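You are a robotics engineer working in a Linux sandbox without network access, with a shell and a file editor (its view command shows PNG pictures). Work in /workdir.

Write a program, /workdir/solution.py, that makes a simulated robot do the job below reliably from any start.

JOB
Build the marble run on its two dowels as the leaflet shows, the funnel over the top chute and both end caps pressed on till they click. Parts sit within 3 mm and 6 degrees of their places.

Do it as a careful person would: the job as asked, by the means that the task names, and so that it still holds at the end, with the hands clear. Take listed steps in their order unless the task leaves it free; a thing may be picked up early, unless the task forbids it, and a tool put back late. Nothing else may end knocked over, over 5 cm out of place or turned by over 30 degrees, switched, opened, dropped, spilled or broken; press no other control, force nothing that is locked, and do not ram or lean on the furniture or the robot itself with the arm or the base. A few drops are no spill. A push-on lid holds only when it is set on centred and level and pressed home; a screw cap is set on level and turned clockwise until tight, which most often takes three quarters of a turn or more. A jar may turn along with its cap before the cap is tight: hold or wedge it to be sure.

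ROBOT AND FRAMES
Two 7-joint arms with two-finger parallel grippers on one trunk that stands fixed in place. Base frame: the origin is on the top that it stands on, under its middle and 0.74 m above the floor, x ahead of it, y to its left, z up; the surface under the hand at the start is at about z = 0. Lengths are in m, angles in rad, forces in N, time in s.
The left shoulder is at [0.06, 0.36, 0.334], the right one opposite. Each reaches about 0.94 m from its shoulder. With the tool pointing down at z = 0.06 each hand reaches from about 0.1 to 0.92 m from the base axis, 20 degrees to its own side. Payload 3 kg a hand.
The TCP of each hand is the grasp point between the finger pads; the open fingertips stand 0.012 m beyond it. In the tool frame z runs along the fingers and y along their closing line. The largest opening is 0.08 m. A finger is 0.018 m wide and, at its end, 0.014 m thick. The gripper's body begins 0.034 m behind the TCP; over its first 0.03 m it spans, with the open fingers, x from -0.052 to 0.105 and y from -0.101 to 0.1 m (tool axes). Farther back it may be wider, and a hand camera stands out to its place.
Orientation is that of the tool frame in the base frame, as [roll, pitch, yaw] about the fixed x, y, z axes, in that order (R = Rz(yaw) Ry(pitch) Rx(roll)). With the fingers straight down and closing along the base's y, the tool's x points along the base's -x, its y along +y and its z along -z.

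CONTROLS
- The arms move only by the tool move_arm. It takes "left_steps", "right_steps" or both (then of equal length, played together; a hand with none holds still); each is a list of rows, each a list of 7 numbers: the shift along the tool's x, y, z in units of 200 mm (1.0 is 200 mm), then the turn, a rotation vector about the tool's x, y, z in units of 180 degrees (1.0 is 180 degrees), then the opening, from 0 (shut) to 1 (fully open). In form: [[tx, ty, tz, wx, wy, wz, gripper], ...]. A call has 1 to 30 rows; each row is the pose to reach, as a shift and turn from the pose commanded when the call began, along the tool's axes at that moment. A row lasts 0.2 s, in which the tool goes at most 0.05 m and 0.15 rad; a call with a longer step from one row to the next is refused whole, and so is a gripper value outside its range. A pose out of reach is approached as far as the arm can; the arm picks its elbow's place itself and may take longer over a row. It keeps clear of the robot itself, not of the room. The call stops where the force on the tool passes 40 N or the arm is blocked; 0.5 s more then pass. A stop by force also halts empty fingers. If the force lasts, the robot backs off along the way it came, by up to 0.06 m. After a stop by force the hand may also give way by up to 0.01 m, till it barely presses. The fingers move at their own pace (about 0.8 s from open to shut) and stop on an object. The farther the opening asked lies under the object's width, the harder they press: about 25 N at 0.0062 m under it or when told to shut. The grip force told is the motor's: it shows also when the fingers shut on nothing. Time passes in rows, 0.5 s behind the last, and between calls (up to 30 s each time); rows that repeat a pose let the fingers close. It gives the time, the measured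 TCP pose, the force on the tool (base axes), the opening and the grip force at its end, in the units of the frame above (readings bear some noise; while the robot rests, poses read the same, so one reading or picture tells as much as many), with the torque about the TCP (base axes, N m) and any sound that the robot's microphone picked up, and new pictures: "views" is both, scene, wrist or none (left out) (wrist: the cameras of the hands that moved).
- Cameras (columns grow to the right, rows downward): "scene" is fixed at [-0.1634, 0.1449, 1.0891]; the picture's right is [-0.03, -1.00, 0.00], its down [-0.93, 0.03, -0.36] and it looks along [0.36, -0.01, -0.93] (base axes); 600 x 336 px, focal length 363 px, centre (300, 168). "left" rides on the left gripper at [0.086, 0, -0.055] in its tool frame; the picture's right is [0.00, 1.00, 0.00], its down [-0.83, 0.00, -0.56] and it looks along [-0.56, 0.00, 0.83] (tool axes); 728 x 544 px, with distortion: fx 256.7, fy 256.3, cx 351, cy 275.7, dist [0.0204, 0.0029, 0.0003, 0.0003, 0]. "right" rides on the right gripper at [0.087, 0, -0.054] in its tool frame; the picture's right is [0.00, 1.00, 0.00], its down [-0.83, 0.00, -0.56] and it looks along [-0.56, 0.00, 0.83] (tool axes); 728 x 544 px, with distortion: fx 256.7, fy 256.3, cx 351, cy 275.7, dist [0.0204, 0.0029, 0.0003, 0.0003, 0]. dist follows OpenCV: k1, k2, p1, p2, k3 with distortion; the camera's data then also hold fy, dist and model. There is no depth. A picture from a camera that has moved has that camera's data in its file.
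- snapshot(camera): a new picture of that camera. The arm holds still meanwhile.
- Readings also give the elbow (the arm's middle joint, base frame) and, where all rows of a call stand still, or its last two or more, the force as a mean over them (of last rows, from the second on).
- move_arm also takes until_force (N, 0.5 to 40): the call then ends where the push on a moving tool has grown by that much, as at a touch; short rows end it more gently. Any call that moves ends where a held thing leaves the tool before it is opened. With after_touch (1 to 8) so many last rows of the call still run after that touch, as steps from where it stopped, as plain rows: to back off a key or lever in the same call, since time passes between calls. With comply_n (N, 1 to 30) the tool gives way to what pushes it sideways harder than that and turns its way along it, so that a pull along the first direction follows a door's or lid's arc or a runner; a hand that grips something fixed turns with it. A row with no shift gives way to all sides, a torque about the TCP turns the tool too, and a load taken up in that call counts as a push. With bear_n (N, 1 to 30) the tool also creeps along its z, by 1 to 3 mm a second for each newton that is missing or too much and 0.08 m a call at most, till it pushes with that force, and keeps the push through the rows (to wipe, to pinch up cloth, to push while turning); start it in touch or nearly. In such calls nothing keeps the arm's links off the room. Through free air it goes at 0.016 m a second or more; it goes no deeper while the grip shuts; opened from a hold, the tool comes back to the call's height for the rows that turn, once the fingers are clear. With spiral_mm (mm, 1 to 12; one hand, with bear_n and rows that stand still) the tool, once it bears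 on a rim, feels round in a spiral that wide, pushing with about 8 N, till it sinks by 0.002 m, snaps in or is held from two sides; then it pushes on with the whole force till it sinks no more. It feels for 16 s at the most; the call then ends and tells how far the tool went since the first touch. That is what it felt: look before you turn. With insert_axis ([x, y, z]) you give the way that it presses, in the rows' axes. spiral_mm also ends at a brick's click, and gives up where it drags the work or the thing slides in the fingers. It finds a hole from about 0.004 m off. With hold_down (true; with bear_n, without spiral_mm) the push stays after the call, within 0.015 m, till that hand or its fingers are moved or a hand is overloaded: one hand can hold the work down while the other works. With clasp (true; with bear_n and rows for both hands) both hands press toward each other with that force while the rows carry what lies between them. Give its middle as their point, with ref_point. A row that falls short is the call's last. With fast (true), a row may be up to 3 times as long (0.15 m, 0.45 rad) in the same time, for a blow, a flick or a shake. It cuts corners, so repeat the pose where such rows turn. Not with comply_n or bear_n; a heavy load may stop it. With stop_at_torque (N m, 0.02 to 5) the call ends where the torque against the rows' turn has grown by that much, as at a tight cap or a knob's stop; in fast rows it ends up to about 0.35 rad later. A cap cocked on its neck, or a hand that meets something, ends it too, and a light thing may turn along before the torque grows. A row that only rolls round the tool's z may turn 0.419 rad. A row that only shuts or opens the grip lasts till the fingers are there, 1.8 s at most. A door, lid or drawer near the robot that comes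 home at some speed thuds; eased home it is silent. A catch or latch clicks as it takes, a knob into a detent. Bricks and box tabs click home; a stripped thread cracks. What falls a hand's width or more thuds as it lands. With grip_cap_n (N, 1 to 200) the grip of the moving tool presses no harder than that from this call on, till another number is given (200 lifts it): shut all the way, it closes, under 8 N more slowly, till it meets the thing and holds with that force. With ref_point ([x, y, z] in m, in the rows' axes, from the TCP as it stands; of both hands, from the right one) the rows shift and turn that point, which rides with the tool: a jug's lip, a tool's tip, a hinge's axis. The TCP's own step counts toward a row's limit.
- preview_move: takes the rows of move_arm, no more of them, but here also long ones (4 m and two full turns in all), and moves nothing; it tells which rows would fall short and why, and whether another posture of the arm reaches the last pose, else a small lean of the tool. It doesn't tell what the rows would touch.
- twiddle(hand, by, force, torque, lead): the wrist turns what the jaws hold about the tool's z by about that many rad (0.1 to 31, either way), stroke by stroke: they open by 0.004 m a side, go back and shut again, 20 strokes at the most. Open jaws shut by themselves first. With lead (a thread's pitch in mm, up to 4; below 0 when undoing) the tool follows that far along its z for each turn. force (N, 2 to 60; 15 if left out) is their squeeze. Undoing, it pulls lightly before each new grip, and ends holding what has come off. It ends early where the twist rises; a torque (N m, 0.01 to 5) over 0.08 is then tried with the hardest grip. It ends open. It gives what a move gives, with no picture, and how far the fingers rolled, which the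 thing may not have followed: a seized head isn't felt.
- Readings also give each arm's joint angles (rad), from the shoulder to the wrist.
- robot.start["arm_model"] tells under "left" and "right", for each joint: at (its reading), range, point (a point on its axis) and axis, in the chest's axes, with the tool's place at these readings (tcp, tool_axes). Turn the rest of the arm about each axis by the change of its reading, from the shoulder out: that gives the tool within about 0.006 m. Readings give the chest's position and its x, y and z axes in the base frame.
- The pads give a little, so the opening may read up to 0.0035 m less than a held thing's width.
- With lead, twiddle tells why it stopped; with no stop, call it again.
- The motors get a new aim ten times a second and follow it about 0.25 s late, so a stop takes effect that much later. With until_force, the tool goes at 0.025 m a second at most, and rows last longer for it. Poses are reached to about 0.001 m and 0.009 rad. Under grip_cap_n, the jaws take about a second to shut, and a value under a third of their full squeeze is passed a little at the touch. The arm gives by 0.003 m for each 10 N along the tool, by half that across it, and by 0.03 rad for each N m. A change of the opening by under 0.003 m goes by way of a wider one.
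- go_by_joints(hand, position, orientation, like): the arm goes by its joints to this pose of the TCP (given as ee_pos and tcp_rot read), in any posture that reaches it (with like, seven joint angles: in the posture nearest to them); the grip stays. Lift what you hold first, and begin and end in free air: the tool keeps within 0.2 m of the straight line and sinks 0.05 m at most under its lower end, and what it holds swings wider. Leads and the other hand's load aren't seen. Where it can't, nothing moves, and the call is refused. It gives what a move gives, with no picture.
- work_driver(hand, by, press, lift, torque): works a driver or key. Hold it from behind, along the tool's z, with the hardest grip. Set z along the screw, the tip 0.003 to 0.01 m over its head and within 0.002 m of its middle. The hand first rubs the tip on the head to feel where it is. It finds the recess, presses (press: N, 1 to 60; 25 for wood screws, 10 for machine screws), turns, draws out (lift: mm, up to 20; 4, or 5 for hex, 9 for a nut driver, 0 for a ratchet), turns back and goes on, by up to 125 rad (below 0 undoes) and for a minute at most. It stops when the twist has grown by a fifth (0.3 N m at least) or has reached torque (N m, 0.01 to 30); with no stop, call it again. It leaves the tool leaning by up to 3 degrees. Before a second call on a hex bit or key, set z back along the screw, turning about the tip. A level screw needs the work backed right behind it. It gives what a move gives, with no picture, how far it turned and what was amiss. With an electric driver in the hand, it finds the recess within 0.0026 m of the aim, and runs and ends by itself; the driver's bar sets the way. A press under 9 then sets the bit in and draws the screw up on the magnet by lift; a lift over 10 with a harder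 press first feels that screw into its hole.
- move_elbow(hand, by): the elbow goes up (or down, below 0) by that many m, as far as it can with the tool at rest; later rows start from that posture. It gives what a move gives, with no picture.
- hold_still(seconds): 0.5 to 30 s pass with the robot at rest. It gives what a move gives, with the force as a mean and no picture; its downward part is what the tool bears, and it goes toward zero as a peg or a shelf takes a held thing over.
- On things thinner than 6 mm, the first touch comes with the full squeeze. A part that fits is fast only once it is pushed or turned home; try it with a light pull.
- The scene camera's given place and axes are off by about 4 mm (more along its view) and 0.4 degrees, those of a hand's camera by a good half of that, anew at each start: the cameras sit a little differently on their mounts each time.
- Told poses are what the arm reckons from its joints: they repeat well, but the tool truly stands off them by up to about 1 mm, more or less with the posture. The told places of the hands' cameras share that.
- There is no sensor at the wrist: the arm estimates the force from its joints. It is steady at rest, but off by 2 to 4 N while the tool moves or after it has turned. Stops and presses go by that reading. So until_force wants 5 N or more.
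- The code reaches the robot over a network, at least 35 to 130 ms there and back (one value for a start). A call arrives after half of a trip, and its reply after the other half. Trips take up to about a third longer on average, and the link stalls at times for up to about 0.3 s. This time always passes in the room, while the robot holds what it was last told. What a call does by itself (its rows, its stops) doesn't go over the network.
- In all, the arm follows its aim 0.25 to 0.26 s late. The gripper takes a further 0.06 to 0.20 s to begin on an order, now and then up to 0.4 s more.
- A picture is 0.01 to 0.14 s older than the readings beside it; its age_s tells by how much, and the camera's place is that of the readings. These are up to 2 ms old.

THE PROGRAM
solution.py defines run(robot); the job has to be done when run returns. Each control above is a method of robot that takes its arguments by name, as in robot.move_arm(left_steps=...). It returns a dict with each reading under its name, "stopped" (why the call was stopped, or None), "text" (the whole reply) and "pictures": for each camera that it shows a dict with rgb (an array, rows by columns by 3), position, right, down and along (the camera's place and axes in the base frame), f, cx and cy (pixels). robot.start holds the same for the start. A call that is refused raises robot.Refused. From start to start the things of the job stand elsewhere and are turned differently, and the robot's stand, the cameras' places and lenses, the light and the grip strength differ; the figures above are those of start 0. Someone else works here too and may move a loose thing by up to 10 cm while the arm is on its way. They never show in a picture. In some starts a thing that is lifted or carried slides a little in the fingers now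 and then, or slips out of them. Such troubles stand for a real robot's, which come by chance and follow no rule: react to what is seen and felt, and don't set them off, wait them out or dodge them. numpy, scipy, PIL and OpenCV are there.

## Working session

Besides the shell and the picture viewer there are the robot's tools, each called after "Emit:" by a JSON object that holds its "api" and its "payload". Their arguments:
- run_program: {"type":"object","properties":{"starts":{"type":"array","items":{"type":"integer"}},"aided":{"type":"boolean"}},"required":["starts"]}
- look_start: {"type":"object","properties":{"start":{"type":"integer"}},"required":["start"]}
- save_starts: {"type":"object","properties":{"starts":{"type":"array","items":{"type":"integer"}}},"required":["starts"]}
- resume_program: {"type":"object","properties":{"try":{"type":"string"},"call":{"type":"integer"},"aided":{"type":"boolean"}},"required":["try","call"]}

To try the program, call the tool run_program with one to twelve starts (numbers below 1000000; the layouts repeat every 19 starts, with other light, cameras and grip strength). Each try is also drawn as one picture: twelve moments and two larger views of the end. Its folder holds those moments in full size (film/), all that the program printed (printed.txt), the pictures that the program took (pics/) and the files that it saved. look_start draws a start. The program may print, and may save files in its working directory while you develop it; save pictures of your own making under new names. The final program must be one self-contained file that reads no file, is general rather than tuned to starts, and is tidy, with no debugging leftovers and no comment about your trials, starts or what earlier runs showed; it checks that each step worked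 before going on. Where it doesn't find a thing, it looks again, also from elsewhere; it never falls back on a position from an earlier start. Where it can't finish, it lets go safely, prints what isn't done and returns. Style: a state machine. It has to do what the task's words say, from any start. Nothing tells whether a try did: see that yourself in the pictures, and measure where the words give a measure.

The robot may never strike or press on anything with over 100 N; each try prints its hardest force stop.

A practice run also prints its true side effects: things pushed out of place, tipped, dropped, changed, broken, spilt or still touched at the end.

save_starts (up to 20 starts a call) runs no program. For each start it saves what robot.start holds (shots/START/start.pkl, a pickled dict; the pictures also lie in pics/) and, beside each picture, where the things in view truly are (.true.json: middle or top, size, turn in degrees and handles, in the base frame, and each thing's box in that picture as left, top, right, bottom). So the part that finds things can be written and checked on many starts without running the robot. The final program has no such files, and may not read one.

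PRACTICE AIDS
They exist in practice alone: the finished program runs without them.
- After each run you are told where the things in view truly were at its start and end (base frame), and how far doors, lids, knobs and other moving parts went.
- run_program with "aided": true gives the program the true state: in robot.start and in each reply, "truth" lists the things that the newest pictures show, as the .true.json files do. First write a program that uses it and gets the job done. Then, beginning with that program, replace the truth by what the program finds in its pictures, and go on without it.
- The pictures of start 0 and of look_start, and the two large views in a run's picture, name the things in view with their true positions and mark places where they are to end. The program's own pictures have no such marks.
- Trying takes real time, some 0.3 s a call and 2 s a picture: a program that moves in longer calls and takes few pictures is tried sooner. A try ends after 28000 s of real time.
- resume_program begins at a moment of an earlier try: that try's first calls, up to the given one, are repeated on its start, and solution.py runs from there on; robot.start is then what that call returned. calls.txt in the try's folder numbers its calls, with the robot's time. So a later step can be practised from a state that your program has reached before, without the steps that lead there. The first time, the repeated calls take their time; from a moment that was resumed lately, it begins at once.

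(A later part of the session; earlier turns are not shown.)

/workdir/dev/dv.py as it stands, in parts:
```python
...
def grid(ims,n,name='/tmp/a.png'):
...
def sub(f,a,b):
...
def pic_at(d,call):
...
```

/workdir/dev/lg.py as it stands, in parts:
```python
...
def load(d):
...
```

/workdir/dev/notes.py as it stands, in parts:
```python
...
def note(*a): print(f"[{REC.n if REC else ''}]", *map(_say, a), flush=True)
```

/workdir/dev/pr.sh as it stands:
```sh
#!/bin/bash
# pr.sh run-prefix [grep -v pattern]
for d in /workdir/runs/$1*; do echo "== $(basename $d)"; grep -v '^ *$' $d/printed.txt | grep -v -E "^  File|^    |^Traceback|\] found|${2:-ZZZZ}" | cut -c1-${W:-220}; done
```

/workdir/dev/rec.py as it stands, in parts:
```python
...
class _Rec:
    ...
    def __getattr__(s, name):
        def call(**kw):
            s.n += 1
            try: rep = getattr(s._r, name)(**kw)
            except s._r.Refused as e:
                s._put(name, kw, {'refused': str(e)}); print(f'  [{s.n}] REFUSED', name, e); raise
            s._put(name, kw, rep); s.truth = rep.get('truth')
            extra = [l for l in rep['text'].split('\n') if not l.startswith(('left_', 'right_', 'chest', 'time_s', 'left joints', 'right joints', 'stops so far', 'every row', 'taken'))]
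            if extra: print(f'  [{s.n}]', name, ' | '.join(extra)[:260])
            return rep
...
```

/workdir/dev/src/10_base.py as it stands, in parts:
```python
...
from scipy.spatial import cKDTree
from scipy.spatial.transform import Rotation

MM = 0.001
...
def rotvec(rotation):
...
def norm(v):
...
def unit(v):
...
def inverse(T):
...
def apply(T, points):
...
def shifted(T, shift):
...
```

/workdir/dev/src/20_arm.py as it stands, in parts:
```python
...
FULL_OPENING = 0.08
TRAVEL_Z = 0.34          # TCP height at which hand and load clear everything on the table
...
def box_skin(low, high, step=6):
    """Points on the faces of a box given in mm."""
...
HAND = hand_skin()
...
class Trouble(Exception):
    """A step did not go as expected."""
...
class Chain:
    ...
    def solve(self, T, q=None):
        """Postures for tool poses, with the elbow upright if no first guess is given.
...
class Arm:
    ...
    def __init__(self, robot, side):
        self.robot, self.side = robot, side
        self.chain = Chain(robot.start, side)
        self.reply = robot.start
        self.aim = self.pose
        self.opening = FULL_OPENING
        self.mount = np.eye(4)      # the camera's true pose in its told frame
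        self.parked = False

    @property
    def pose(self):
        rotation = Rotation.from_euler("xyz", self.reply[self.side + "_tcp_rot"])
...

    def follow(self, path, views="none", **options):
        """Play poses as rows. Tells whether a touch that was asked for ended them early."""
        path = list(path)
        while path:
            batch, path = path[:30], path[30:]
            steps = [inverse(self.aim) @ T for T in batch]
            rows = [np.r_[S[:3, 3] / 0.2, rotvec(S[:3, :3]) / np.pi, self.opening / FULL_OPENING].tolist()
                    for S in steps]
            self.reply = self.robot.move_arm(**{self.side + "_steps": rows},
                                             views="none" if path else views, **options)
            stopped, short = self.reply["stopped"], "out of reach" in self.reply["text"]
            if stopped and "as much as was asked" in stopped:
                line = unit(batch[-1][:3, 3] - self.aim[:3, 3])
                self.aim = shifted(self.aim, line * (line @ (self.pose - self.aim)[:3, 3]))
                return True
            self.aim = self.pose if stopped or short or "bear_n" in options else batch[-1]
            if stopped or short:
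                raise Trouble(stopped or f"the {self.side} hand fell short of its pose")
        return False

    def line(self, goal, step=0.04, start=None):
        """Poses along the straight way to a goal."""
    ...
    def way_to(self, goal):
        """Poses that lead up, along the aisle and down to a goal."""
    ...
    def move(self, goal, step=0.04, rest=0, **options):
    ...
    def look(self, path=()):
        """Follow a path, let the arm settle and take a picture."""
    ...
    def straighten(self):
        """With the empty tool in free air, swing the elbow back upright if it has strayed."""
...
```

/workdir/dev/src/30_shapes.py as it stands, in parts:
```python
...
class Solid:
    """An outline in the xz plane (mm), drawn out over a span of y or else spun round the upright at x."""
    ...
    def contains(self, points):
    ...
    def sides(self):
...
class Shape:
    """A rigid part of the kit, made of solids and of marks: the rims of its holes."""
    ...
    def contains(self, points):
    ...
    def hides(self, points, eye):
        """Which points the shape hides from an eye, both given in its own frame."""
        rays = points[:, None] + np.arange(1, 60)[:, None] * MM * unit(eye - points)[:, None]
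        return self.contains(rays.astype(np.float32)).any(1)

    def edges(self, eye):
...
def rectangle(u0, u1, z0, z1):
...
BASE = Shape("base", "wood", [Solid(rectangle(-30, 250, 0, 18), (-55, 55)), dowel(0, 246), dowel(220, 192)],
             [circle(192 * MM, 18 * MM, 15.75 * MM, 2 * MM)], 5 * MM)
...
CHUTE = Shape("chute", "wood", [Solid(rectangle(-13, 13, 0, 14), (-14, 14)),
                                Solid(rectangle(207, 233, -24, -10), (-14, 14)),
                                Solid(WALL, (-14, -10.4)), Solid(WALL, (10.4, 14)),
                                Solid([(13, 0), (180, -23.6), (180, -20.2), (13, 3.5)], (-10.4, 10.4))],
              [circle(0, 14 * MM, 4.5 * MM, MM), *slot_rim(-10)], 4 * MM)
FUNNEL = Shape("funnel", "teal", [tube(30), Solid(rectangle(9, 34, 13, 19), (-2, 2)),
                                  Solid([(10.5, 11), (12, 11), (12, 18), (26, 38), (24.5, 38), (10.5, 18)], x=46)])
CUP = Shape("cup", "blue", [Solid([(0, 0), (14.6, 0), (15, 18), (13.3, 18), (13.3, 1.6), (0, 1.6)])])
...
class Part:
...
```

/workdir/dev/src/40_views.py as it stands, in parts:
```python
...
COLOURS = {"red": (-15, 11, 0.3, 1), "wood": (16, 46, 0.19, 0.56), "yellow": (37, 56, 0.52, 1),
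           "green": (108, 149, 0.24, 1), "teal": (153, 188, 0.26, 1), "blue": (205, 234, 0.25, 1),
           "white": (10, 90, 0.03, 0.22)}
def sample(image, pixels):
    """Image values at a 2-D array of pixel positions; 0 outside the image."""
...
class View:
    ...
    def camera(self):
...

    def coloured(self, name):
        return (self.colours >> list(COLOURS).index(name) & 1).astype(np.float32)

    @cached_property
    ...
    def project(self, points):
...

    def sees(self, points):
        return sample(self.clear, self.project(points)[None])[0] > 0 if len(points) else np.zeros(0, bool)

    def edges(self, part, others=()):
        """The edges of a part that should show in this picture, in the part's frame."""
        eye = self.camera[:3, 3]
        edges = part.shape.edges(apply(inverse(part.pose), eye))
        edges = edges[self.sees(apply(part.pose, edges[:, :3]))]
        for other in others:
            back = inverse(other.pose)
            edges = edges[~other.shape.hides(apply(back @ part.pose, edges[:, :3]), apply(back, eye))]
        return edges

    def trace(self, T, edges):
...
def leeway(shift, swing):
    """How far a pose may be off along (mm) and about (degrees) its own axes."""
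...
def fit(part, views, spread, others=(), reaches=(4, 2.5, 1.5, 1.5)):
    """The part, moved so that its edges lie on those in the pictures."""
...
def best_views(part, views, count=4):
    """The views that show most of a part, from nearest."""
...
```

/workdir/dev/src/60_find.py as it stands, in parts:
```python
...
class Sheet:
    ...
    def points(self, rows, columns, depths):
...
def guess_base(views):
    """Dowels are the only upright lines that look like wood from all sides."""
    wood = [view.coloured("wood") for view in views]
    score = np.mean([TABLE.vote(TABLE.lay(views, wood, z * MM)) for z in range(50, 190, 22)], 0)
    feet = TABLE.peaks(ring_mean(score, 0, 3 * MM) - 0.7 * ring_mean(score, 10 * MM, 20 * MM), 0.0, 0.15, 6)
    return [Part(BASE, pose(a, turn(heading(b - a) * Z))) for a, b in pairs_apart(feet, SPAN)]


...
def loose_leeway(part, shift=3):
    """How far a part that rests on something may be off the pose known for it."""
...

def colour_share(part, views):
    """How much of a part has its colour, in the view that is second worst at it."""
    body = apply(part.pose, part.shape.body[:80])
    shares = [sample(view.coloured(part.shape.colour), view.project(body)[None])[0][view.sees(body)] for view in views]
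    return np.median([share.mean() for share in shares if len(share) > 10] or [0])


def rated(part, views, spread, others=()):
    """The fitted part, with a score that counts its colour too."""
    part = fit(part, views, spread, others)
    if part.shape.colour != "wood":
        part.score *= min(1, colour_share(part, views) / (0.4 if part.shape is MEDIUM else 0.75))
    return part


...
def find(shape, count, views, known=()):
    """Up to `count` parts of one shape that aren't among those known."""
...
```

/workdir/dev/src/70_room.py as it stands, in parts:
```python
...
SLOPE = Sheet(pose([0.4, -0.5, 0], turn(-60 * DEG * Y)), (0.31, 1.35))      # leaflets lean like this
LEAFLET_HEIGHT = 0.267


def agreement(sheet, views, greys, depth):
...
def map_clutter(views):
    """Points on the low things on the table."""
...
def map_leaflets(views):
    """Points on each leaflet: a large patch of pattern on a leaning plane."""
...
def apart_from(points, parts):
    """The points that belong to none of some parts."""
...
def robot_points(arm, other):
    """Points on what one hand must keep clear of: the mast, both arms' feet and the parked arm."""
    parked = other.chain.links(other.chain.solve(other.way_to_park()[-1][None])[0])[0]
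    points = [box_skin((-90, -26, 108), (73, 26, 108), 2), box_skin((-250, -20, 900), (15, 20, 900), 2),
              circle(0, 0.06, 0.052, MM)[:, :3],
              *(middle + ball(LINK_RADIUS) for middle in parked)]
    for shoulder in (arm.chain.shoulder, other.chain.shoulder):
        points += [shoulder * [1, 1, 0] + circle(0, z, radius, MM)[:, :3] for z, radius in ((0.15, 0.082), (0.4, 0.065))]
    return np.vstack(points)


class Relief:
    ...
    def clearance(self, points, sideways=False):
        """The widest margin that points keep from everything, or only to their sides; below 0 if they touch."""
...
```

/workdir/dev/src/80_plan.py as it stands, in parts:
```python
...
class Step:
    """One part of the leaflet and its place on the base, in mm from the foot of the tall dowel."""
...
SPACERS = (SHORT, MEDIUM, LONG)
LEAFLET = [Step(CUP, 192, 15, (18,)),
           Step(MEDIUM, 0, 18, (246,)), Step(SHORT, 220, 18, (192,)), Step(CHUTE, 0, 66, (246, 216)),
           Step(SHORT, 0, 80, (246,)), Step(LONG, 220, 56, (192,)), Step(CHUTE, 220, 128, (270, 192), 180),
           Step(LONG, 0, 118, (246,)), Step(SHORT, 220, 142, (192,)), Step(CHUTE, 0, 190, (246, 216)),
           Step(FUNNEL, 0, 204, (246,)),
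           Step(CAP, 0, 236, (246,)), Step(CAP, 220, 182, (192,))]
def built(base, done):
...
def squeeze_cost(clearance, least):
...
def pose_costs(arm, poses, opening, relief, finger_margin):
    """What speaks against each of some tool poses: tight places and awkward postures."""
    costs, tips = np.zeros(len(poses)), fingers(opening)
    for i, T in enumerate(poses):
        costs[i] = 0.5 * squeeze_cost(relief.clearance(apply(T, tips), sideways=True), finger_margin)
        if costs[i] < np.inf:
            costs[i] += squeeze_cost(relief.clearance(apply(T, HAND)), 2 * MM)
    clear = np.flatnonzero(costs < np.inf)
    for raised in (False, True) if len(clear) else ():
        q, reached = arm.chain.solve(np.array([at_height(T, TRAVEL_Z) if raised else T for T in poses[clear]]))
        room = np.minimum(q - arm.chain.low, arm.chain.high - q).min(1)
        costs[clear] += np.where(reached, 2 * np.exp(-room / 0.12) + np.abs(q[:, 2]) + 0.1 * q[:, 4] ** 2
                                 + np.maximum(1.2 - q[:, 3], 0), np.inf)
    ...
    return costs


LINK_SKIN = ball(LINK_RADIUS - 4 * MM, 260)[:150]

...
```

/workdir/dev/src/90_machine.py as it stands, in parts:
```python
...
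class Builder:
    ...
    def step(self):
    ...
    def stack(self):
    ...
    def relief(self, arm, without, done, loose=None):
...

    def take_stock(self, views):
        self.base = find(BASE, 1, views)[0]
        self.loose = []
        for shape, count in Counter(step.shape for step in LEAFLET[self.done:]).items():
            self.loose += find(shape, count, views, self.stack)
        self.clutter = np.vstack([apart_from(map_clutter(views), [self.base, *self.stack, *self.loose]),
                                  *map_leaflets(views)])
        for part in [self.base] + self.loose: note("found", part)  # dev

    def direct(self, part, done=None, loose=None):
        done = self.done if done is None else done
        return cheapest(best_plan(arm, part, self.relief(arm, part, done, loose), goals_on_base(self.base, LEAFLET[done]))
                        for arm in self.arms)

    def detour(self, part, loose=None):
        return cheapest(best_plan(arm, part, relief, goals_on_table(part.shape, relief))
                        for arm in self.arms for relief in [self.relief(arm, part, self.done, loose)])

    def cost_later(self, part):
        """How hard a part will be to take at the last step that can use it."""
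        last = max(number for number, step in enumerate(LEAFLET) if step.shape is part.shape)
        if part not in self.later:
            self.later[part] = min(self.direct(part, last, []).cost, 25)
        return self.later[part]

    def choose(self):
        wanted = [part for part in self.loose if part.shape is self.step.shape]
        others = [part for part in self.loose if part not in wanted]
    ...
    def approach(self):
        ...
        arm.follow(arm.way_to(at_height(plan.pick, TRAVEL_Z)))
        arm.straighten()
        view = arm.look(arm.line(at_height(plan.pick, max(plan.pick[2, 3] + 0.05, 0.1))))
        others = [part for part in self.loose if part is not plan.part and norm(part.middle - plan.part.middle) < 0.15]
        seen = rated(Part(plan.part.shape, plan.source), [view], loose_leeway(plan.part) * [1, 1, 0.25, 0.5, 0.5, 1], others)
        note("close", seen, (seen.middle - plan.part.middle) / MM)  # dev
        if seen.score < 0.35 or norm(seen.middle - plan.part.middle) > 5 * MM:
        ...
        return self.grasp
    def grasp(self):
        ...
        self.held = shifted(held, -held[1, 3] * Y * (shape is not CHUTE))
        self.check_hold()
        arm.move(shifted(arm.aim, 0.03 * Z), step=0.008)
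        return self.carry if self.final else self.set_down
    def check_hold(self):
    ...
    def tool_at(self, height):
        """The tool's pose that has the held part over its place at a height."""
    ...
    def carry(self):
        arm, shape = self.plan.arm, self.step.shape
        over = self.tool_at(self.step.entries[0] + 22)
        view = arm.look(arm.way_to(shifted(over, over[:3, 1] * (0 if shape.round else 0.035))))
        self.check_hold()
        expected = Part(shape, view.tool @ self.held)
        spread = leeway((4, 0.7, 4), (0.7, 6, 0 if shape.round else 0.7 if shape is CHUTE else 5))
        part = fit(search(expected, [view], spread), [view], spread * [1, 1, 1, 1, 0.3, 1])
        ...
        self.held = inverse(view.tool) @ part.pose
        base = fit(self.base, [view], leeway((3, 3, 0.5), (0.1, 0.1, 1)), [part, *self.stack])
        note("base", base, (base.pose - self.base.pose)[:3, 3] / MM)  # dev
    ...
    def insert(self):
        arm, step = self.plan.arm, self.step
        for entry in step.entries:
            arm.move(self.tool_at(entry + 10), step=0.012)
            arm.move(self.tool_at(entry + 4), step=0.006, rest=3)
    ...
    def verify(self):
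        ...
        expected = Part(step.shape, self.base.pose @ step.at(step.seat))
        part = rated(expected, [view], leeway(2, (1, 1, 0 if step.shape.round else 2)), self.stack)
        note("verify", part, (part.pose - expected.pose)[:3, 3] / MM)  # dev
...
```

```bash
cd /workdir/dev; python - <<'E'
from dv import sub
sub('src/30_shapes.py','''        rays = points[:, None] + np.arange(1, 60)[:, None] * MM * unit(eye - points)[:, None]
        return self.contains(rays.astype(np.float32)).any(1)
''','''        way = unit(eye - points)
        near, far = np.sort([(corner - points) / (way + 1e-9) for corner in (self.low, self.high)], 0)
        near = np.maximum(near.max(1), 0)
        hidden = near < far.min(1)
        rays = points[hidden, None] + (near[hidden, None] + np.arange(1, 60) * MM)[..., None] * way[hidden, None]
        hidden[hidden] = self.contains(rays.astype(np.float32)).any(1)
        return hidden
''')
sub('src/40_views.py','''    def sees(self, points):
        return sample(self.clear, self.project(points)[None])[0] > 0 if len(points) else np.zeros(0, bool)
''','''    def sees(self, points, others=()):
        """Which points are in the picture and hidden neither by the hand nor by some parts."""
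        seen = sample(self.clear, self.project(points)[None])[0] > 0 if len(points) else np.zeros(0, bool)
        for other in others:
            back = inverse(other.pose)
            seen[seen] = ~other.shape.hides(apply(back, points[seen]), apply(back, self.camera[:3, 3]))
        return seen
''')
sub('src/40_views.py','''        eye = self.camera[:3, 3]
        edges = part.shape.edges(apply(inverse(part.pose), eye))
        edges = edges[self.sees(apply(part.pose, edges[:, :3]))]
        for other in others:
            back = inverse(other.pose)
            edges = edges[~other.shape.hides(apply(back @ part.pose, edges[:, :3]), apply(back, eye))]
        return edges
''','''        edges = part.shape.edges(apply(inverse(part.pose), self.camera[:3, 3]))
        return edges[self.sees(apply(part.pose, edges[:, :3]), others)]
''')
sub('src/60_find.py','''def colour_share(part, views):
    """How much of a part has its colour, in the view that is second worst at it."""
    body = apply(part.pose, part.shape.body[:80])
    shares = [sample(view.coloured(part.shape.colour), view.project(body)[None])[0][view.sees(body)] for view in views]
''','''def colour_share(part, views, others):
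    """How much of a part has its colour in a typical view."""
    body = apply(part.pose, part.shape.body[:80])
    shares = [sample(view.coloured(part.shape.colour), view.project(body)[None])[0][view.sees(body, others)]
              for view in views]
''')
sub('src/60_find.py',"colour_share(part, views) /","colour_share(part, views, others) /")
sub('src/60_find.py','''    """Dowels are the only upright lines that look like wood from all sides."""
    wood = [view.coloured("wood") for view in views]
''','''    """Dowels are the only upright lines that look like wood or spacers from all sides."""
    wood = [view.coloured("wood", "yellow", "green") for view in views]
''')
sub('src/40_views.py','''    def coloured(self, name):
        return (self.colours >> list(COLOURS).index(name) & 1).astype(np.float32)
''','''    def coloured(self, *names):
        return np.float32(self.colours & sum(1 << list(COLOURS).index(name) for name in names) > 0)
''')
sub('src/80_plan.py',"Step(CUP, 192, 15,","Step(CUP, 192, 14.5,")
s=open('src/80_plan.py').read()
a=s.index("    for raised in"); b=s.index("LINK_SKIN = ")
s=s[:a]+'''    for share in (0, 0.3, 0.6, 1) if len(clear) else ():
        tools = np.array([shifted(T, share * max(TRAVEL_Z - T[2, 3], 0) * Z) for T in poses[clear]])
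        q, reached = arm.chain.solve(tools)
        room = np.minimum(q - arm.chain.low, arm.chain.high - q).min(1)
        costs[clear] += np.where(reached, 1.5 * np.exp(-room / 0.1) + np.abs(q[:, 2]) + 0.05 * q[:, 4] ** 2
                                 + 0.5 * np.maximum(1.2 - q[:, 3], 0), np.inf)
        for i, T, links in zip(clear[reached], tools[reached], arm.chain.links(q)[reached]):
            from_itself = min(cdist(links[-5:], links[:8]).min() - 0.05, cdist(apply(T, HAND[::30]), links[:8]).min())
            costs[i] += 8 * np.exp((0.09 - from_itself) / 0.012)
            costs[i] += squeeze_cost(relief.clearance((links[-7:, None] + LINK_SKIN).reshape(-1, 3)), 6 * MM)
    for T in arm.refused:
        costs[(norm((poses - T)[:, :2, 3]) < 15 * MM) & (np.abs(poses - T).max((1, 2)) < 0.2)] += 15
    return costs


'''+s[b:]
open('src/80_plan.py','w').write(s)
sub('src/10_base.py',"from scipy.spatial.transform","from scipy.spatial.distance import cdist\nfrom scipy.spatial.transform")
sub('src/20_arm.py',"        self.parked = False\n\n    @property","        self.parked = False\n        self.refused = []           # tool poses that it has failed to reach\n\n    @property")
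sub('src/20_arm.py','''            steps = [inverse(self.aim) @ T for T in batch]
            rows = [np.r_[S[:3, 3] / 0.2, rotvec(S[:3, :3]) / np.pi, self.opening / FULL_OPENING].tolist()
                    for S in steps]
            self.reply = self.robot.move_arm(**{self.side + "_steps": rows},
                                             views="none" if path else views, **options)
''','''            self.reply = self.robot.move_arm(**self.rows(batch), views="none" if path else views, **options)
''')
sub('src/20_arm.py','''    def follow(''','''    def rows(self, path):
        return {self.side + "_steps": [np.r_[T[:3, 3] / 0.2, rotvec(T[:3, :3]) / np.pi, self.opening / FULL_OPENING].tolist()
                                       for T in inverse(self.aim) @ np.array(path)]}

    def can_follow(self, path):
        return "out of reach" not in self.robot.preview_move(**self.rows(path))["text"]

    def follow(''')
sub('src/70_room.py',"box_skin((-90, -26, 108), (73, 26, 108), 2)","MAST_PLATE.skin")
sub('src/70_room.py',"LEAFLET_HEIGHT = 0.267\n","""LEAFLET_HEIGHT = 0.267
MAST_PLATE = Part(Shape("mast plate", None, [Solid(rectangle(-90, 73, 88, 108), (-26, 26))]), np.eye(4))
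""")
s=open('src/90_machine.py').read()
a=s.index("    def take_stock"); b=s.index("    def direct")
s=s[:a]+'''    def take_stock(self, views):
        bases = [rated(guess, best_views(guess, views, 8), loose_leeway(guess), built(guess, self.done))
                 for guess in guess_base(views) + [self.base] * bool(self.base)]
        for part in bases: note("found", part)  # dev
        base = max(bases, key=lambda base: base.score, default=Part(BASE, None))
        if base.score < 0.3:
            raise Trouble("the base is not to be seen")
        self.base, self.loose, self.later = base, [], {}
        for n in range(13): note("seat", n, self.seated(n, views))  # dev
        self.done = max([self.done] + [n + 1 for n in range(len(LEAFLET)) if self.seated(n, views).score > 0.42])
        for shape, count in Counter(step.shape for step in LEAFLET[self.done:]).items():
            self.loose += find(shape, count, views, self.stack)
        self.clutter = np.vstack([apart_from(map_clutter(views), [self.base, *self.stack, *self.loose]),
                                  *map_leaflets(views)])
        for part in self.loose: note("found", part)  # dev

    def seated(self, number, views):
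        """One step's part as the views show it at its place."""
        *below, part = built(self.base, number + 1)
        spread = leeway((0.7, 0.7, 1.5), (0.3, 0.3, 4 * (part.shape is FUNNEL)))
        return rated(part, best_views(part, views, 8), spread, [self.base, *below, *self.stack[number + 1:]])

    def around(self, part):
        """What may hide a part."""
        return [other for other in [MAST_PLATE, self.base, *self.stack, *self.loose] if other is not part]

'''+s[b:]
s=s.replace('''        arm.straighten()
        view = arm.look(''','''        arm.straighten()
        if not arm.can_follow(arm.line(plan.pick, 0.025) + arm.line(arm.aim, 0.025, plan.pick)):
            arm.refused.append(plan.pick)
            return self.choose
        view = arm.look(''')
s=s.replace('''        others = [part for part in self.loose if part is not plan.part and norm(part.middle - plan.part.middle) < 0.15]
''','').replace("[1, 1, 0.25, 0.5, 0.5, 1], others)","[1, 1, 0.25, 0.5, 0.5, 1], self.around(plan.part))")
a=s.index("        over = self.tool_at"); b=s.index("        self.check_hold()\n        expected")
s=s[:a]+'''        over = self.tool_at(self.step.entries[0] + 22)
        spots = [shifted(over, x * X) for x in {CHUTE: (-0.13, 0.11), FUNNEL: (-0.04, 0.04)}.get(shape, [0])]
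        views = [arm.look(arm.line(T) if count else arm.way_to(T)) for count, T in enumerate(spots)]
        view = views[-1]
'''+s[b:]
s=s.replace("base = fit(self.base, [view],","base = fit(self.base, views,")
s=s.replace('''        for entry in step.entries:
''','''        arm.move(self.tool_at(step.entries[0] + 22), rest=1)
        for entry in step.entries:
''')
s=s.replace('''part = rated(expected, [view], leeway(2, (1, 1, 0 if step.shape.round else 2)), self.stack)''','''part = self.seated(self.done, [view])''')
open('src/90_machine.py','w').write(s)
sub('rec.py',"'every row', ","")
sub('rec.py',"s.truth = rep.get('truth')","s.truth = rep.get('truth') or s.truth")
E
./build.sh
```

```text
built
```

Emit:
{"api": "resume_program", "payload": {"try": "014_start23", "call": 164, "aided": true}}

```text
start 23: the program ran to its end; ended at 872 s after 119 calls; force stops 0; side effects: none; picture: runs/015_start23/film.png
truly, at the start (base frame, m): catch cup middle [0.265, 0.019, 0.009], turned -37.0 degrees; short spacer middle [0.307, -0.22, 0.016], turned -79.0 degrees; medium spacer middle [0.196, -0.242, 0.024], turned -110.0 degrees; marble chute middle [0.361, 0.343, 0.034], turned -168.0 degrees; short spacer middle [0.143, -0.223, 0.012], turned 177.0 degrees; long spacer middle [0.488, -0.083, 0.036], turned -155.0 degrees; marble chute middle [0.37, 0.296, 0.034], turned -168.0 degrees; short spacer middle [0.47, -0.027, 0.012], turned -138.0 degrees; long spacer middle [0.287, -0.137, 0.04], turned -176.0 degrees; marble chute middle [0.185, 0.194, 0.013], turned 85.0 degrees; marble funnel middle [0.2, -0.131, 0.014], turned -56.0 degrees; red end cap middle [0.25, 0.148, 0.007], turned 153.0 degrees; red end cap middle [0.152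, -0.04, 0.007], turned -68.0 degrees; marble run leaflet middle [0.629, 0.045, 0.133], turned -90.0 degrees; marble run base middle [0.365, 0.045, 0.123], turned -90.0 degrees; chute rest middle [0.37, 0.296, 0.022], turned -78.0 degrees
truly, at the end (base frame, m): catch cup middle [0.365, -0.038, 0.023], turned -79.0 degrees; short spacer middle [0.358, 0.154, 0.092], turned -26.0 degrees; medium spacer middle [0.357, 0.154, 0.042], turned -58.0 degrees; marble chute middle [0.361, 0.044, 0.126], turned 92.0 degrees; short spacer middle [0.366, -0.066, 0.154], turned 161.0 degrees; long spacer middle [0.357, 0.154, 0.154], turned -128.0 degrees; marble chute middle [0.361, 0.043, 0.188], turned -88.0 degrees; short spacer middle [0.366, -0.066, 0.03], turned -142.0 degrees; long spacer middle [0.366, -0.066, 0.092], turned -162.0 degrees; marble chute middle [0.361, 0.045, 0.064], turned -88.0 degrees; marble funnel middle [0.361, 0.123, 0.222], turned -83.0 degrees; red end cap middle [0.357, 0.154, 0.245], turned 145.0 degrees; red end cap middle [0.366, -0.066, 0.191], turned -33.0 degrees
```

```bash
cd /workdir/dev; grep 'found base' ../runs/015*/printed.txt; ./pr.sh 015 'move_arm every row'
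```

```text
[24] found base [366.1  46.1 123.3] [ 0.  0. 90.] sc 0.32
[24] found base [365.8  46.3 123.4] [  0.   -0.  -89.8] sc 0.38
== 015_start23
[24] seat 0 cup [365.7 -35.8  22.2] [ -0.   -0.  -89.8] sc 0.01 <err [-0.3  0.2 -0.8] y-81 t0>
[24] seat 1 medium spacer [364.7 156.   43.5] [ -0.   -0.  -89.8] sc 0.09 <err [-0.3 -0.   1.5] y-60 t0>
[24] seat 2 short spacer [366.6 -64.5  30.4] [  0.    0.  -89.8] sc 0.00 <err [ 0.6 -0.5  0.4] y-145 t0>
[24] seat 3 chute [365.4  46.7  64.3] [  0.    0.2 -89.8] sc 0.32 <err [-0.6 -0.3  0.3] y-90 t0>
[24] seat 4 short spacer [365.4 156.2  92.9] [  0.    0.  -89.8] sc 0.01 <err [-0.6  0.2  0.9] y-28 t0>
[24] seat 5 long spacer [366.4 -63.7  92.6] [ -0.    0.1 -89.8] sc 0.20 <err [0.4 0.3 0.6] y-164 t0>
[24] seat 6 chute [365.6  46.8 125.3] [ 0.   0.1 90.2] sc 0.46 <err [ 0.6 -0.2 -0.7] y90 t0>
[24] seat 7 long spacer [365.4 156.3 153.9] [  0.1   0.2 -89.8] sc 0.67 <err [ 0.4  0.3 -0.1] y-130 t0>
[24] seat 8 short spacer [366.6 -63.8 154.4] [  0.    0.  -89.8] sc 0.00 <err [  0.6   0.2 124.4] y-145 t0>
[24] seat 9 chute [366.8  46.7 190. ] [  0.1  -0.  -89.8] sc 0.17 <err [ 1.8 -0.3 64. ] y90 t0>
[24] seat 10 funnel [365.5 126.1 223.5] [  0.   -0.  -90.2] sc 0.00 <err [165.5 257.1 209.5] y-56 t14>
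[24] seat 11 end cap [365.3 155.8 242.8] [ -0.    0.  -89.8] sc 0.00 <err [115.3   7.8 235.8] y153 t0>
[24] seat 12 end cap [365.8 -63.7 189. ] [  0.    0.  -89.8] sc 0.00 <err [213.8 -23.7 182. ] y-68 t0>
[24] STEP 8  right short spacer cost 7.1 pick [ 143 -224   17] yaw 260 pitch -45 grasp [ 0  0 18] yaw 0 pitch -45 to [366 -64 188] yaw 240 pitch -45
  [28] preview_move every row is in reach
[29] close short spacer [ 143.5 -222.7   11.3] [  -0.2   -0.1 -100. ] sc 0.76 <err [ 0.5  0.3 -0.7] y177 t0> [ 0.4  0.8 -0. ]
[31] at pick [-0.2 -0.5 -0.1] 28.00
[32] grip 19.00 [-0.9, 1.7, 2.9]
[35] in hand short spacer [366.2 -64.6 227.7] [  -0.     0.7 -119.7] sc 0.68 <err [0.2 0.4 0.7] y158 t0> [0.4 0.  1.1] [-0.1  0.7 -0. ] 19.00
[35] base base [366.3  46.2 123.5] [  0.  -0. -90.] sc 0.87 <err [0.3 0.2 0.5] y-90 t0> [ 0.9 -0.1  0. ]
[39] entry False [ 0.  -0.2  0.6] [-0.2, 2.5, -0.3]
[40] down False [0.1 0.  0.3] [0.6, -1.8, 1.0]
[42] verify short spacer [367.  -64.  154.2] [  0.   0. -90.] sc 0.63 <err [0.  0.  0.2] y158 t0> [ 0.7 -0.1 -0.3]
[42] STEP 9  right chute cost 1.8 pick [360 293  36] yaw 192 pitch -20 grasp [120   0   0] yaw 0 pitch -20 to [366  36 191] yaw 270 pitch -20
  [44] preview_move every row is in reach
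[45] close chute [370.6 295.9  34. ] [   0.2    0.1 -168.2] sc 0.58 <err [ 0.6 -0.1  0. ] y-168 t0> [ 0.7  0.4 -0.1]
[47] at pick [ 0.3 -0.2 -0.1] 33.00
[48] grip 26.70 [0.5, -1.3, 1.4]
[52] in hand chute [477.1  46.  265.9] [ -0.2  -0.6 -90. ] sc 0.69 <err [ 0.1 -0.  -0.1] y-90 t0> [-0.3  0.4 -1.3] [-0.2 -0.5  0. ] 26.70
[52] base base [365.9  46.4 123.7] [ -0.   -0.  -89.7] sc 0.58 <err [-0.1  0.4  0.7] y-90 t0> [-1.1  0.2  0.2]
[56] entry False [-0.4 -0.3  0.4] [-2.0, -1.1, -1.3]
[59] entry False [0.1 0.2 1. ] [0.0, -0.3, -1.0]
[60] down False [-0.2 -0.4 -0.6] [-0.4, 2.1, 0.3]
[62] verify chute [366.1  45.8 187. ] [ -0.1  -0.3 -89.7] sc 0.54 <err [ 0.1 -0.2 -1. ] y-90 t0> [ 0.2 -0.6 -2.2]
[62] STEP 10  right funnel cost 3.4 pick [ 184 -106   22] yaw 273 pitch -20 grasp [ 0  0 21] yaw 330 pitch -35 to [365 156 226] yaw 240 pitch -35
  [64] preview_move every row is in reach
[65] close funnel [ 200.8 -130.2   13.4] [  5.9  13.2 -56.5] sc 0.64 <err [ 0.8  0.8 -0.6] y-56 t14> [0.3 0.6 0.6]
[67] at pick [-0.4 -0.   0.7] 27.80
[68] grip 18.20 [-1.6, 0.1, -0.1]
[72] in hand funnel [403.  125.6 289.3] [ -0.2  -0.9 -95.8] sc 0.73 <err [1.  0.6 0.3] y-96 t1> [-0.2  0.7  0.5] [-0.2 -0.8 -6. ] 18.00
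[72] base base [365.8  46.7 123.7] [ -0.    0.  -89.8] sc 0.44 <err [-0.2  0.7  0.7] y-90 t0> [0.3 0.3 0.1]
[76] entry False [-0.  -0.2  0.3] [1.4, 2.0, 1.6]
[77] down False [ 0.   0.2 -0.2] [-1.1, -1.7, -1.0]
[79] verify funnel [365.3 124.9 221.6] [ -0.2   0.5 -90.5] sc 0.66 <err [ 0.3 -0.1 -0.4] y-91 t2> [-0.1 -0.5 -1.9]
[79] STEP 11  right end cap cost 0.3 pick [250 148  14] yaw 190 pitch 0 grasp [ 0  0 14] yaw 0 pitch 0 to [366 157 251] yaw 180 pitch -0
  [81] preview_move every row is in reach
[82] close end cap [250.4 148.5   5.8] [   0.    0. -170.] sc 0.71 <err [ 0.4  0.5 -1.2] y153 t0> [ 0.7  0.5 -0.1]
[84] at pick [-0.3 -0.5  0.4] 36.00
[85] grip 26.70 [0.5, 2.0, 2.4]
[87] in hand end cap [365.5 156.4 276.8] [  -0.5   -1.9 -180. ] sc 0.77 <err [ 0.5  0.4 -0.2] y144 t0> [ 0.2 -0.   0.5] [-0.5 -1.9 -0. ] 26.70
[87] base base [365.8  46.4 123.6] [ -0.    0.  -89.9] sc 0.56 <err [-0.2  0.4  0.6] y-90 t0> [ 0.1 -0.2 -0.2]
[91] entry False [ 0.3  0.  -0.2] [-1.3, 1.3, -1.4]
[92] down False [0.3 0.3 1.5] [0.3, -3.5, 25.3]
[94] verify end cap [366.  156.6 244.5] [ -0.1  -0.  -89.9] sc 0.35 <err [ 1.  -0.4 -0.5] y144 t0> [0.4 0.2 1.4]
[94] STEP 12  left end cap cost 1.2 pick [152 -40  16] yaw 310 pitch 21 grasp [ 0  0 18] yaw 0 pitch 21 to [366 -64 200] yaw 330 pitch 21
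  [102] preview_move every row is in reach
[103] close end cap [150.2 -37.7   5. ] [ -0.1  -0.1 -50. ] sc 0.75 <err [-1.8  2.3 -2. ] y-68 t0> [-1.4  2.6 -0. ]
[105] at pick [ 0.  -0.1  0.3] 36.00
[106] grip 26.20 [0.6, -0.4, -0.5]
[108] in hand end cap [366.5 -63.5 223.1] [ -0.7  -0.3 -29.8] sc 0.69 <err [-2.5  1.5  0.1] y-48 t1> [-0.1 -0.1  1.9] [-0.9 -0.1 -0. ] 26.20
[108] base base [365.1  47.  123.9] [  0.   -0.  -89.9] sc 0.66 <err [-0.9  1.   0.9] y-90 t0> [-0.7  0.5  0.3]
  [112] move_arm stopped in row 7 (left hand): the force on the tool changed by as much as was asked; the commanded pose now lies on the row's line, as far along as the tool got
[112] entry True [-0.6 -0.3 -0. ] [-0.1, 2.3, 1.0]
  [113] move_arm heard: snap
[113] down False [ 0.4 -2.1  0.4] [-7.7, 3.4, 30.4]
  [114] move_arm heard: pop
[115] verify end cap [364.2 -64.6 189.9] [  0.1  -0.1 -89.9] sc 0.61 <err [-1.8  1.4 -1.1] y-33 t0> [-1.2 -1.6  0.4]
real 459 cpu 38
```

```bash
cd /workdir/dev; python - <<'E'
from dv import *
L=lg.load('../runs/015_start23')
for i in list(range(87,95))+list(range(108,len(L))):
    n,kw,r=L[i]; s='right' if i<100 else 'left'
    print(i,len(kw.get(s+'_steps',[])),r['time_s'],r[s+'_ee_pos'],r[s+'_tcp_rot'],r[s+'_force'],r[s+'_gripper_force'],[(t['centre'],t['yaw'],t['tilt']) for t in r.get('truth') or [] if t['name'] in('red end cap','marble run base') and t['centre'][2]>.1])
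print([t for t in L[94][2]['truth'] if t['name']=='red end cap'])
grid([pic_at('015_start23',c)[100:500,100:620] for c in (87,94,108,115)],2)
E
```

```text
87 21 771.5 [0.3651, 0.1564, 0.2844] [3.14, -0.002, 3.138] [-0.1, 2.3, 0.2] 42.7 [([0.365, 0.156, 0.277], 144.0, 0), ([0.366, 0.046, 0.123], -90.0, 0)]
88 2 772.6 [0.365, 0.1564, 0.2829] [-3.135, 0.03, 3.138] [0.4, -0.4, 0.0] 43.3 [([0.365, 0.156, 0.276], 144.0, 2), ([0.366, 0.046, 0.123], -90.0, 0)]
89 2 773.6 [0.3646, 0.1567, 0.2713] [-3.135, 0.03, 3.138] [-0.1, 1.5, 0.1] 42.9 [([0.365, 0.156, 0.264], 144.0, 2), ([0.366, 0.046, 0.123], -90.0, 0)]
90 5 775.2 [0.3652, 0.1561, 0.2653] [-3.135, 0.03, 3.138] [1.3, 1.0, 1.2] 42.8 [([0.365, 0.156, 0.258], 144.0, 2), ([0.366, 0.046, 0.123], -90.0, 0)]
91 8 777.4 [0.3652, 0.1565, 0.2535] [-3.135, 0.03, 3.138] [-1.3, 1.3, -1.4] 42.8 [([0.365, 0.156, 0.246], 144.0, 2), ([0.366, 0.046, 0.123], -90.0, 0)]
92 16 781.2 [0.3652, 0.1568, 0.2522] [-3.128, 0.035, 3.138] [0.3, -3.5, 25.3] 42.8 [([0.365, 0.157, 0.245], 144.0, 2), ([0.366, 0.046, 0.123], -90.0, 0)]
93 3 783.6 [0.3653, 0.1571, 0.2537] [-3.126, 0.033, 3.138] [0.9, -0.4, 0.7] 0.0 [([0.365, 0.157, 0.245], 144.0, 0), ([0.366, 0.046, 0.123], -90.0, 0)]
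94 6 785.4 [0.365, 0.156, 0.2791] [-3.135, 0.035, 3.138] [1.1, -1.5, -0.6] 0.1 [([0.365, 0.157, 0.245], 144.0, 0), ([0.366, 0.046, 0.123], -90.0, 0)]
108 28 836.5 [0.3667, -0.0637, 0.2328] [-3.136, 0.359, -0.52] [0.7, -2.0, 1.2] 43.3 [([0.365, 0.157, 0.245], 144.0, 0), ([0.369, -0.065, 0.223], -48.0, 1), ([0.366, 0.046, 0.123], -90.0, 0)]
109 2 837.6 [0.3655, -0.0635, 0.2318] [-3.122, 0.367, -0.515] [0.9, -0.7, -0.6] 43.7 [([0.365, 0.157, 0.245], 144.0, 0), ([0.368, -0.064, 0.222], -48.0, 2), ([0.366, 0.046, 0.123], -90.0, 0)]
110 1 838.4 [0.3656, -0.0634, 0.219] [-3.123, 0.368, -0.515] [0.9, -0.4, -0.9] 43.5 [([0.365, 0.157, 0.245], 144.0, 0), ([0.368, -0.064, 0.209], -48.0, 2), ([0.366, 0.046, 0.123], -90.0, 0)]
111 5 840.0 [0.3654, -0.0635, 0.2133] [-3.122, 0.366, -0.515] [-0.2, -1.5, -1.4] 43.0 [([0.365, 0.157, 0.245], 144.0, 0), ([0.368, -0.064, 0.203], -48.0, 2), ([0.366, 0.046, 0.123], -90.0, 0)]
112 8 842.0 [0.3649, -0.0636, 0.2068] [-3.122, 0.368, -0.515] [-0.1, 2.3, 1.0] 43.1 [([0.366, 0.157, 0.245], 144.0, 0), ([0.367, -0.065, 0.197], -48.0, 2), ([0.366, 0.046, 0.123], -90.0, 0)]
113 20 846.6 [0.3659, -0.0654, 0.1996] [-3.124, 0.361, -0.513] [-7.7, 3.4, 30.4] 43.1 [([0.361, 0.154, 0.246], 146.0, 1), ([0.368, -0.066, 0.19], -47.0, 2), ([0.363, 0.044, 0.124], -88.0, 1)]
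114 3 849.5 [0.3652, -0.0651, 0.2005] [-3.124, 0.361, -0.513] [-0.2, -1.0, 0.2] 0.1 [([0.357, 0.154, 0.245], 145.0, 0), ([0.366, -0.066, 0.191], -33.0, 0), ([0.362, 0.044, 0.123], -88.0, 0)]
115 6 851.3 [0.3659, -0.0628, 0.2269] [-3.124, 0.361, -0.513] [0.0, -0.4, -0.1] 0.1 [([0.357, 0.154, 0.245], 145.0, 0), ([0.366, -0.066, 0.191], -33.0, 0), ([0.362, 0.044, 0.123], -88.0, 0)]
116 30 857.9 [0.4024, 0.1786, 0.3404] [3.14, 0.002, 1.494] [0.6, -1.9, -0.2] 0.1 [([0.357, 0.154, 0.245], 145.0, 0), ([0.366, -0.066, 0.191], -33.0, 0), ([0.362, 0.044, 0.123], -88.0, 0)]
117 30 865.3 [0.1872, 0.7075, 0.3401] [-3.141, -0.002, -1.92] [2.4, -2.8, -0.4] 0.0 [([0.357, 0.154, 0.245], 145.0, 0), ([0.366, -0.066, 0.191], -33.0, 0)]
118 13 869.3 [-0.2998, 0.662, 0.3398] [-3.141, -0.002, -0.7] [5.0, -0.6, -0.7] 0.1 [([0.357, 0.154, 0.245], 145.0, 0), ([0.366, -0.066, 0.191], -33.0, 0)]
119 0 872.0 [-0.2998, 0.6629, 0.3402] [-3.14, 0.0, -0.698] [4.9, -0.7, 0.5] 0.1 [([0.357, 0.154, 0.245], 145.0, 0), ([0.366, -0.066, 0.191], -33.0, 0)]
[{'name': 'red end cap', 'centre': [0.365, 0.157, 0.245], 'size': [0.028, 0.028, 0.013], 'yaw': 144.0, 'tilt': 0, 'foot_top_z': [0.238, 0.251]}, {'name': 'red end cap', 'centre': [0.152, -0.04, 0.007], 'size': [0.028, 0.028, 0.013], 'yaw': -68.0, 'tilt': 0, 'foot_top_z': [0.0, 0.013]}]
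```

View /tmp/a.png

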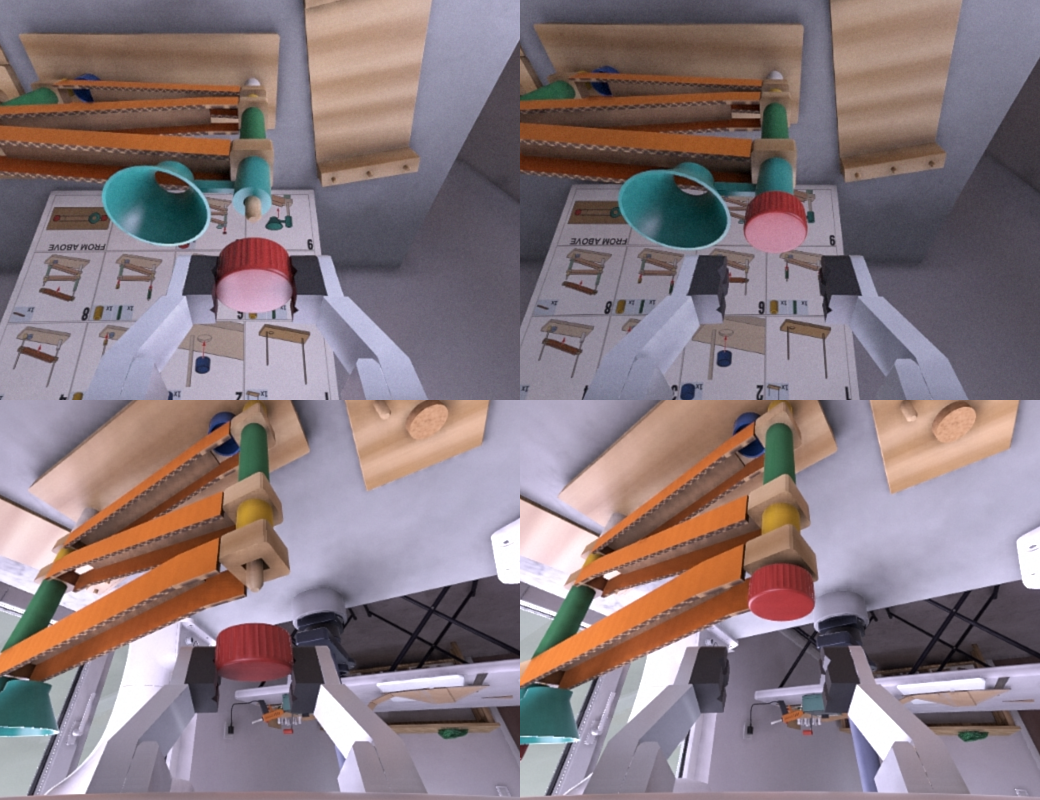

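```bash
cd /workdir; ls; ls dev dev/src; wc -l dev/src/*; cat dev/build.sh
```

```text
__pycache__
dev
pics
runs
shots
solution.py
start0
dev:
all_layouts.txt
ba.py
build.sh
cache
dv.py
exp_room.py
exp_survey.py
fix005.npy
g0.py
g1.py
g2.py
g3.py
g4.py
g5.py
layouts.pkl
lg.py
mini.py
mounts.pkl
notes.py
pr.sh
rec.py
src
t1.py
t10.py
t11.py
t12.py
t13.py
t14.py
t15.py
t2.py
t3.py
t4.py
t5.py
t6.py
t7.py
t8.py
t9.py
two.sh
vw.py

dev/src:
10_base.py
20_arm.py
30_shapes.py
40_views.py
50_calibrate.py
60_find.py
70_room.py
80_plan.py
90_machine.py
   71 dev/src/10_base.py
  244 dev/src/20_arm.py
  149 dev/src/30_shapes.py
  201 dev/src/40_views.py
   50 dev/src/50_calibrate.py
  169 dev/src/60_find.py
  113 dev/src/70_room.py
  181 dev/src/80_plan.py
  231 dev/src/90_machine.py
 1409 total
#!/bin/sh
cd /workdir/dev; cat src/*.py notes.py rec.py > ../solution.py; python -m py_compile ../solution.py && echo built
```

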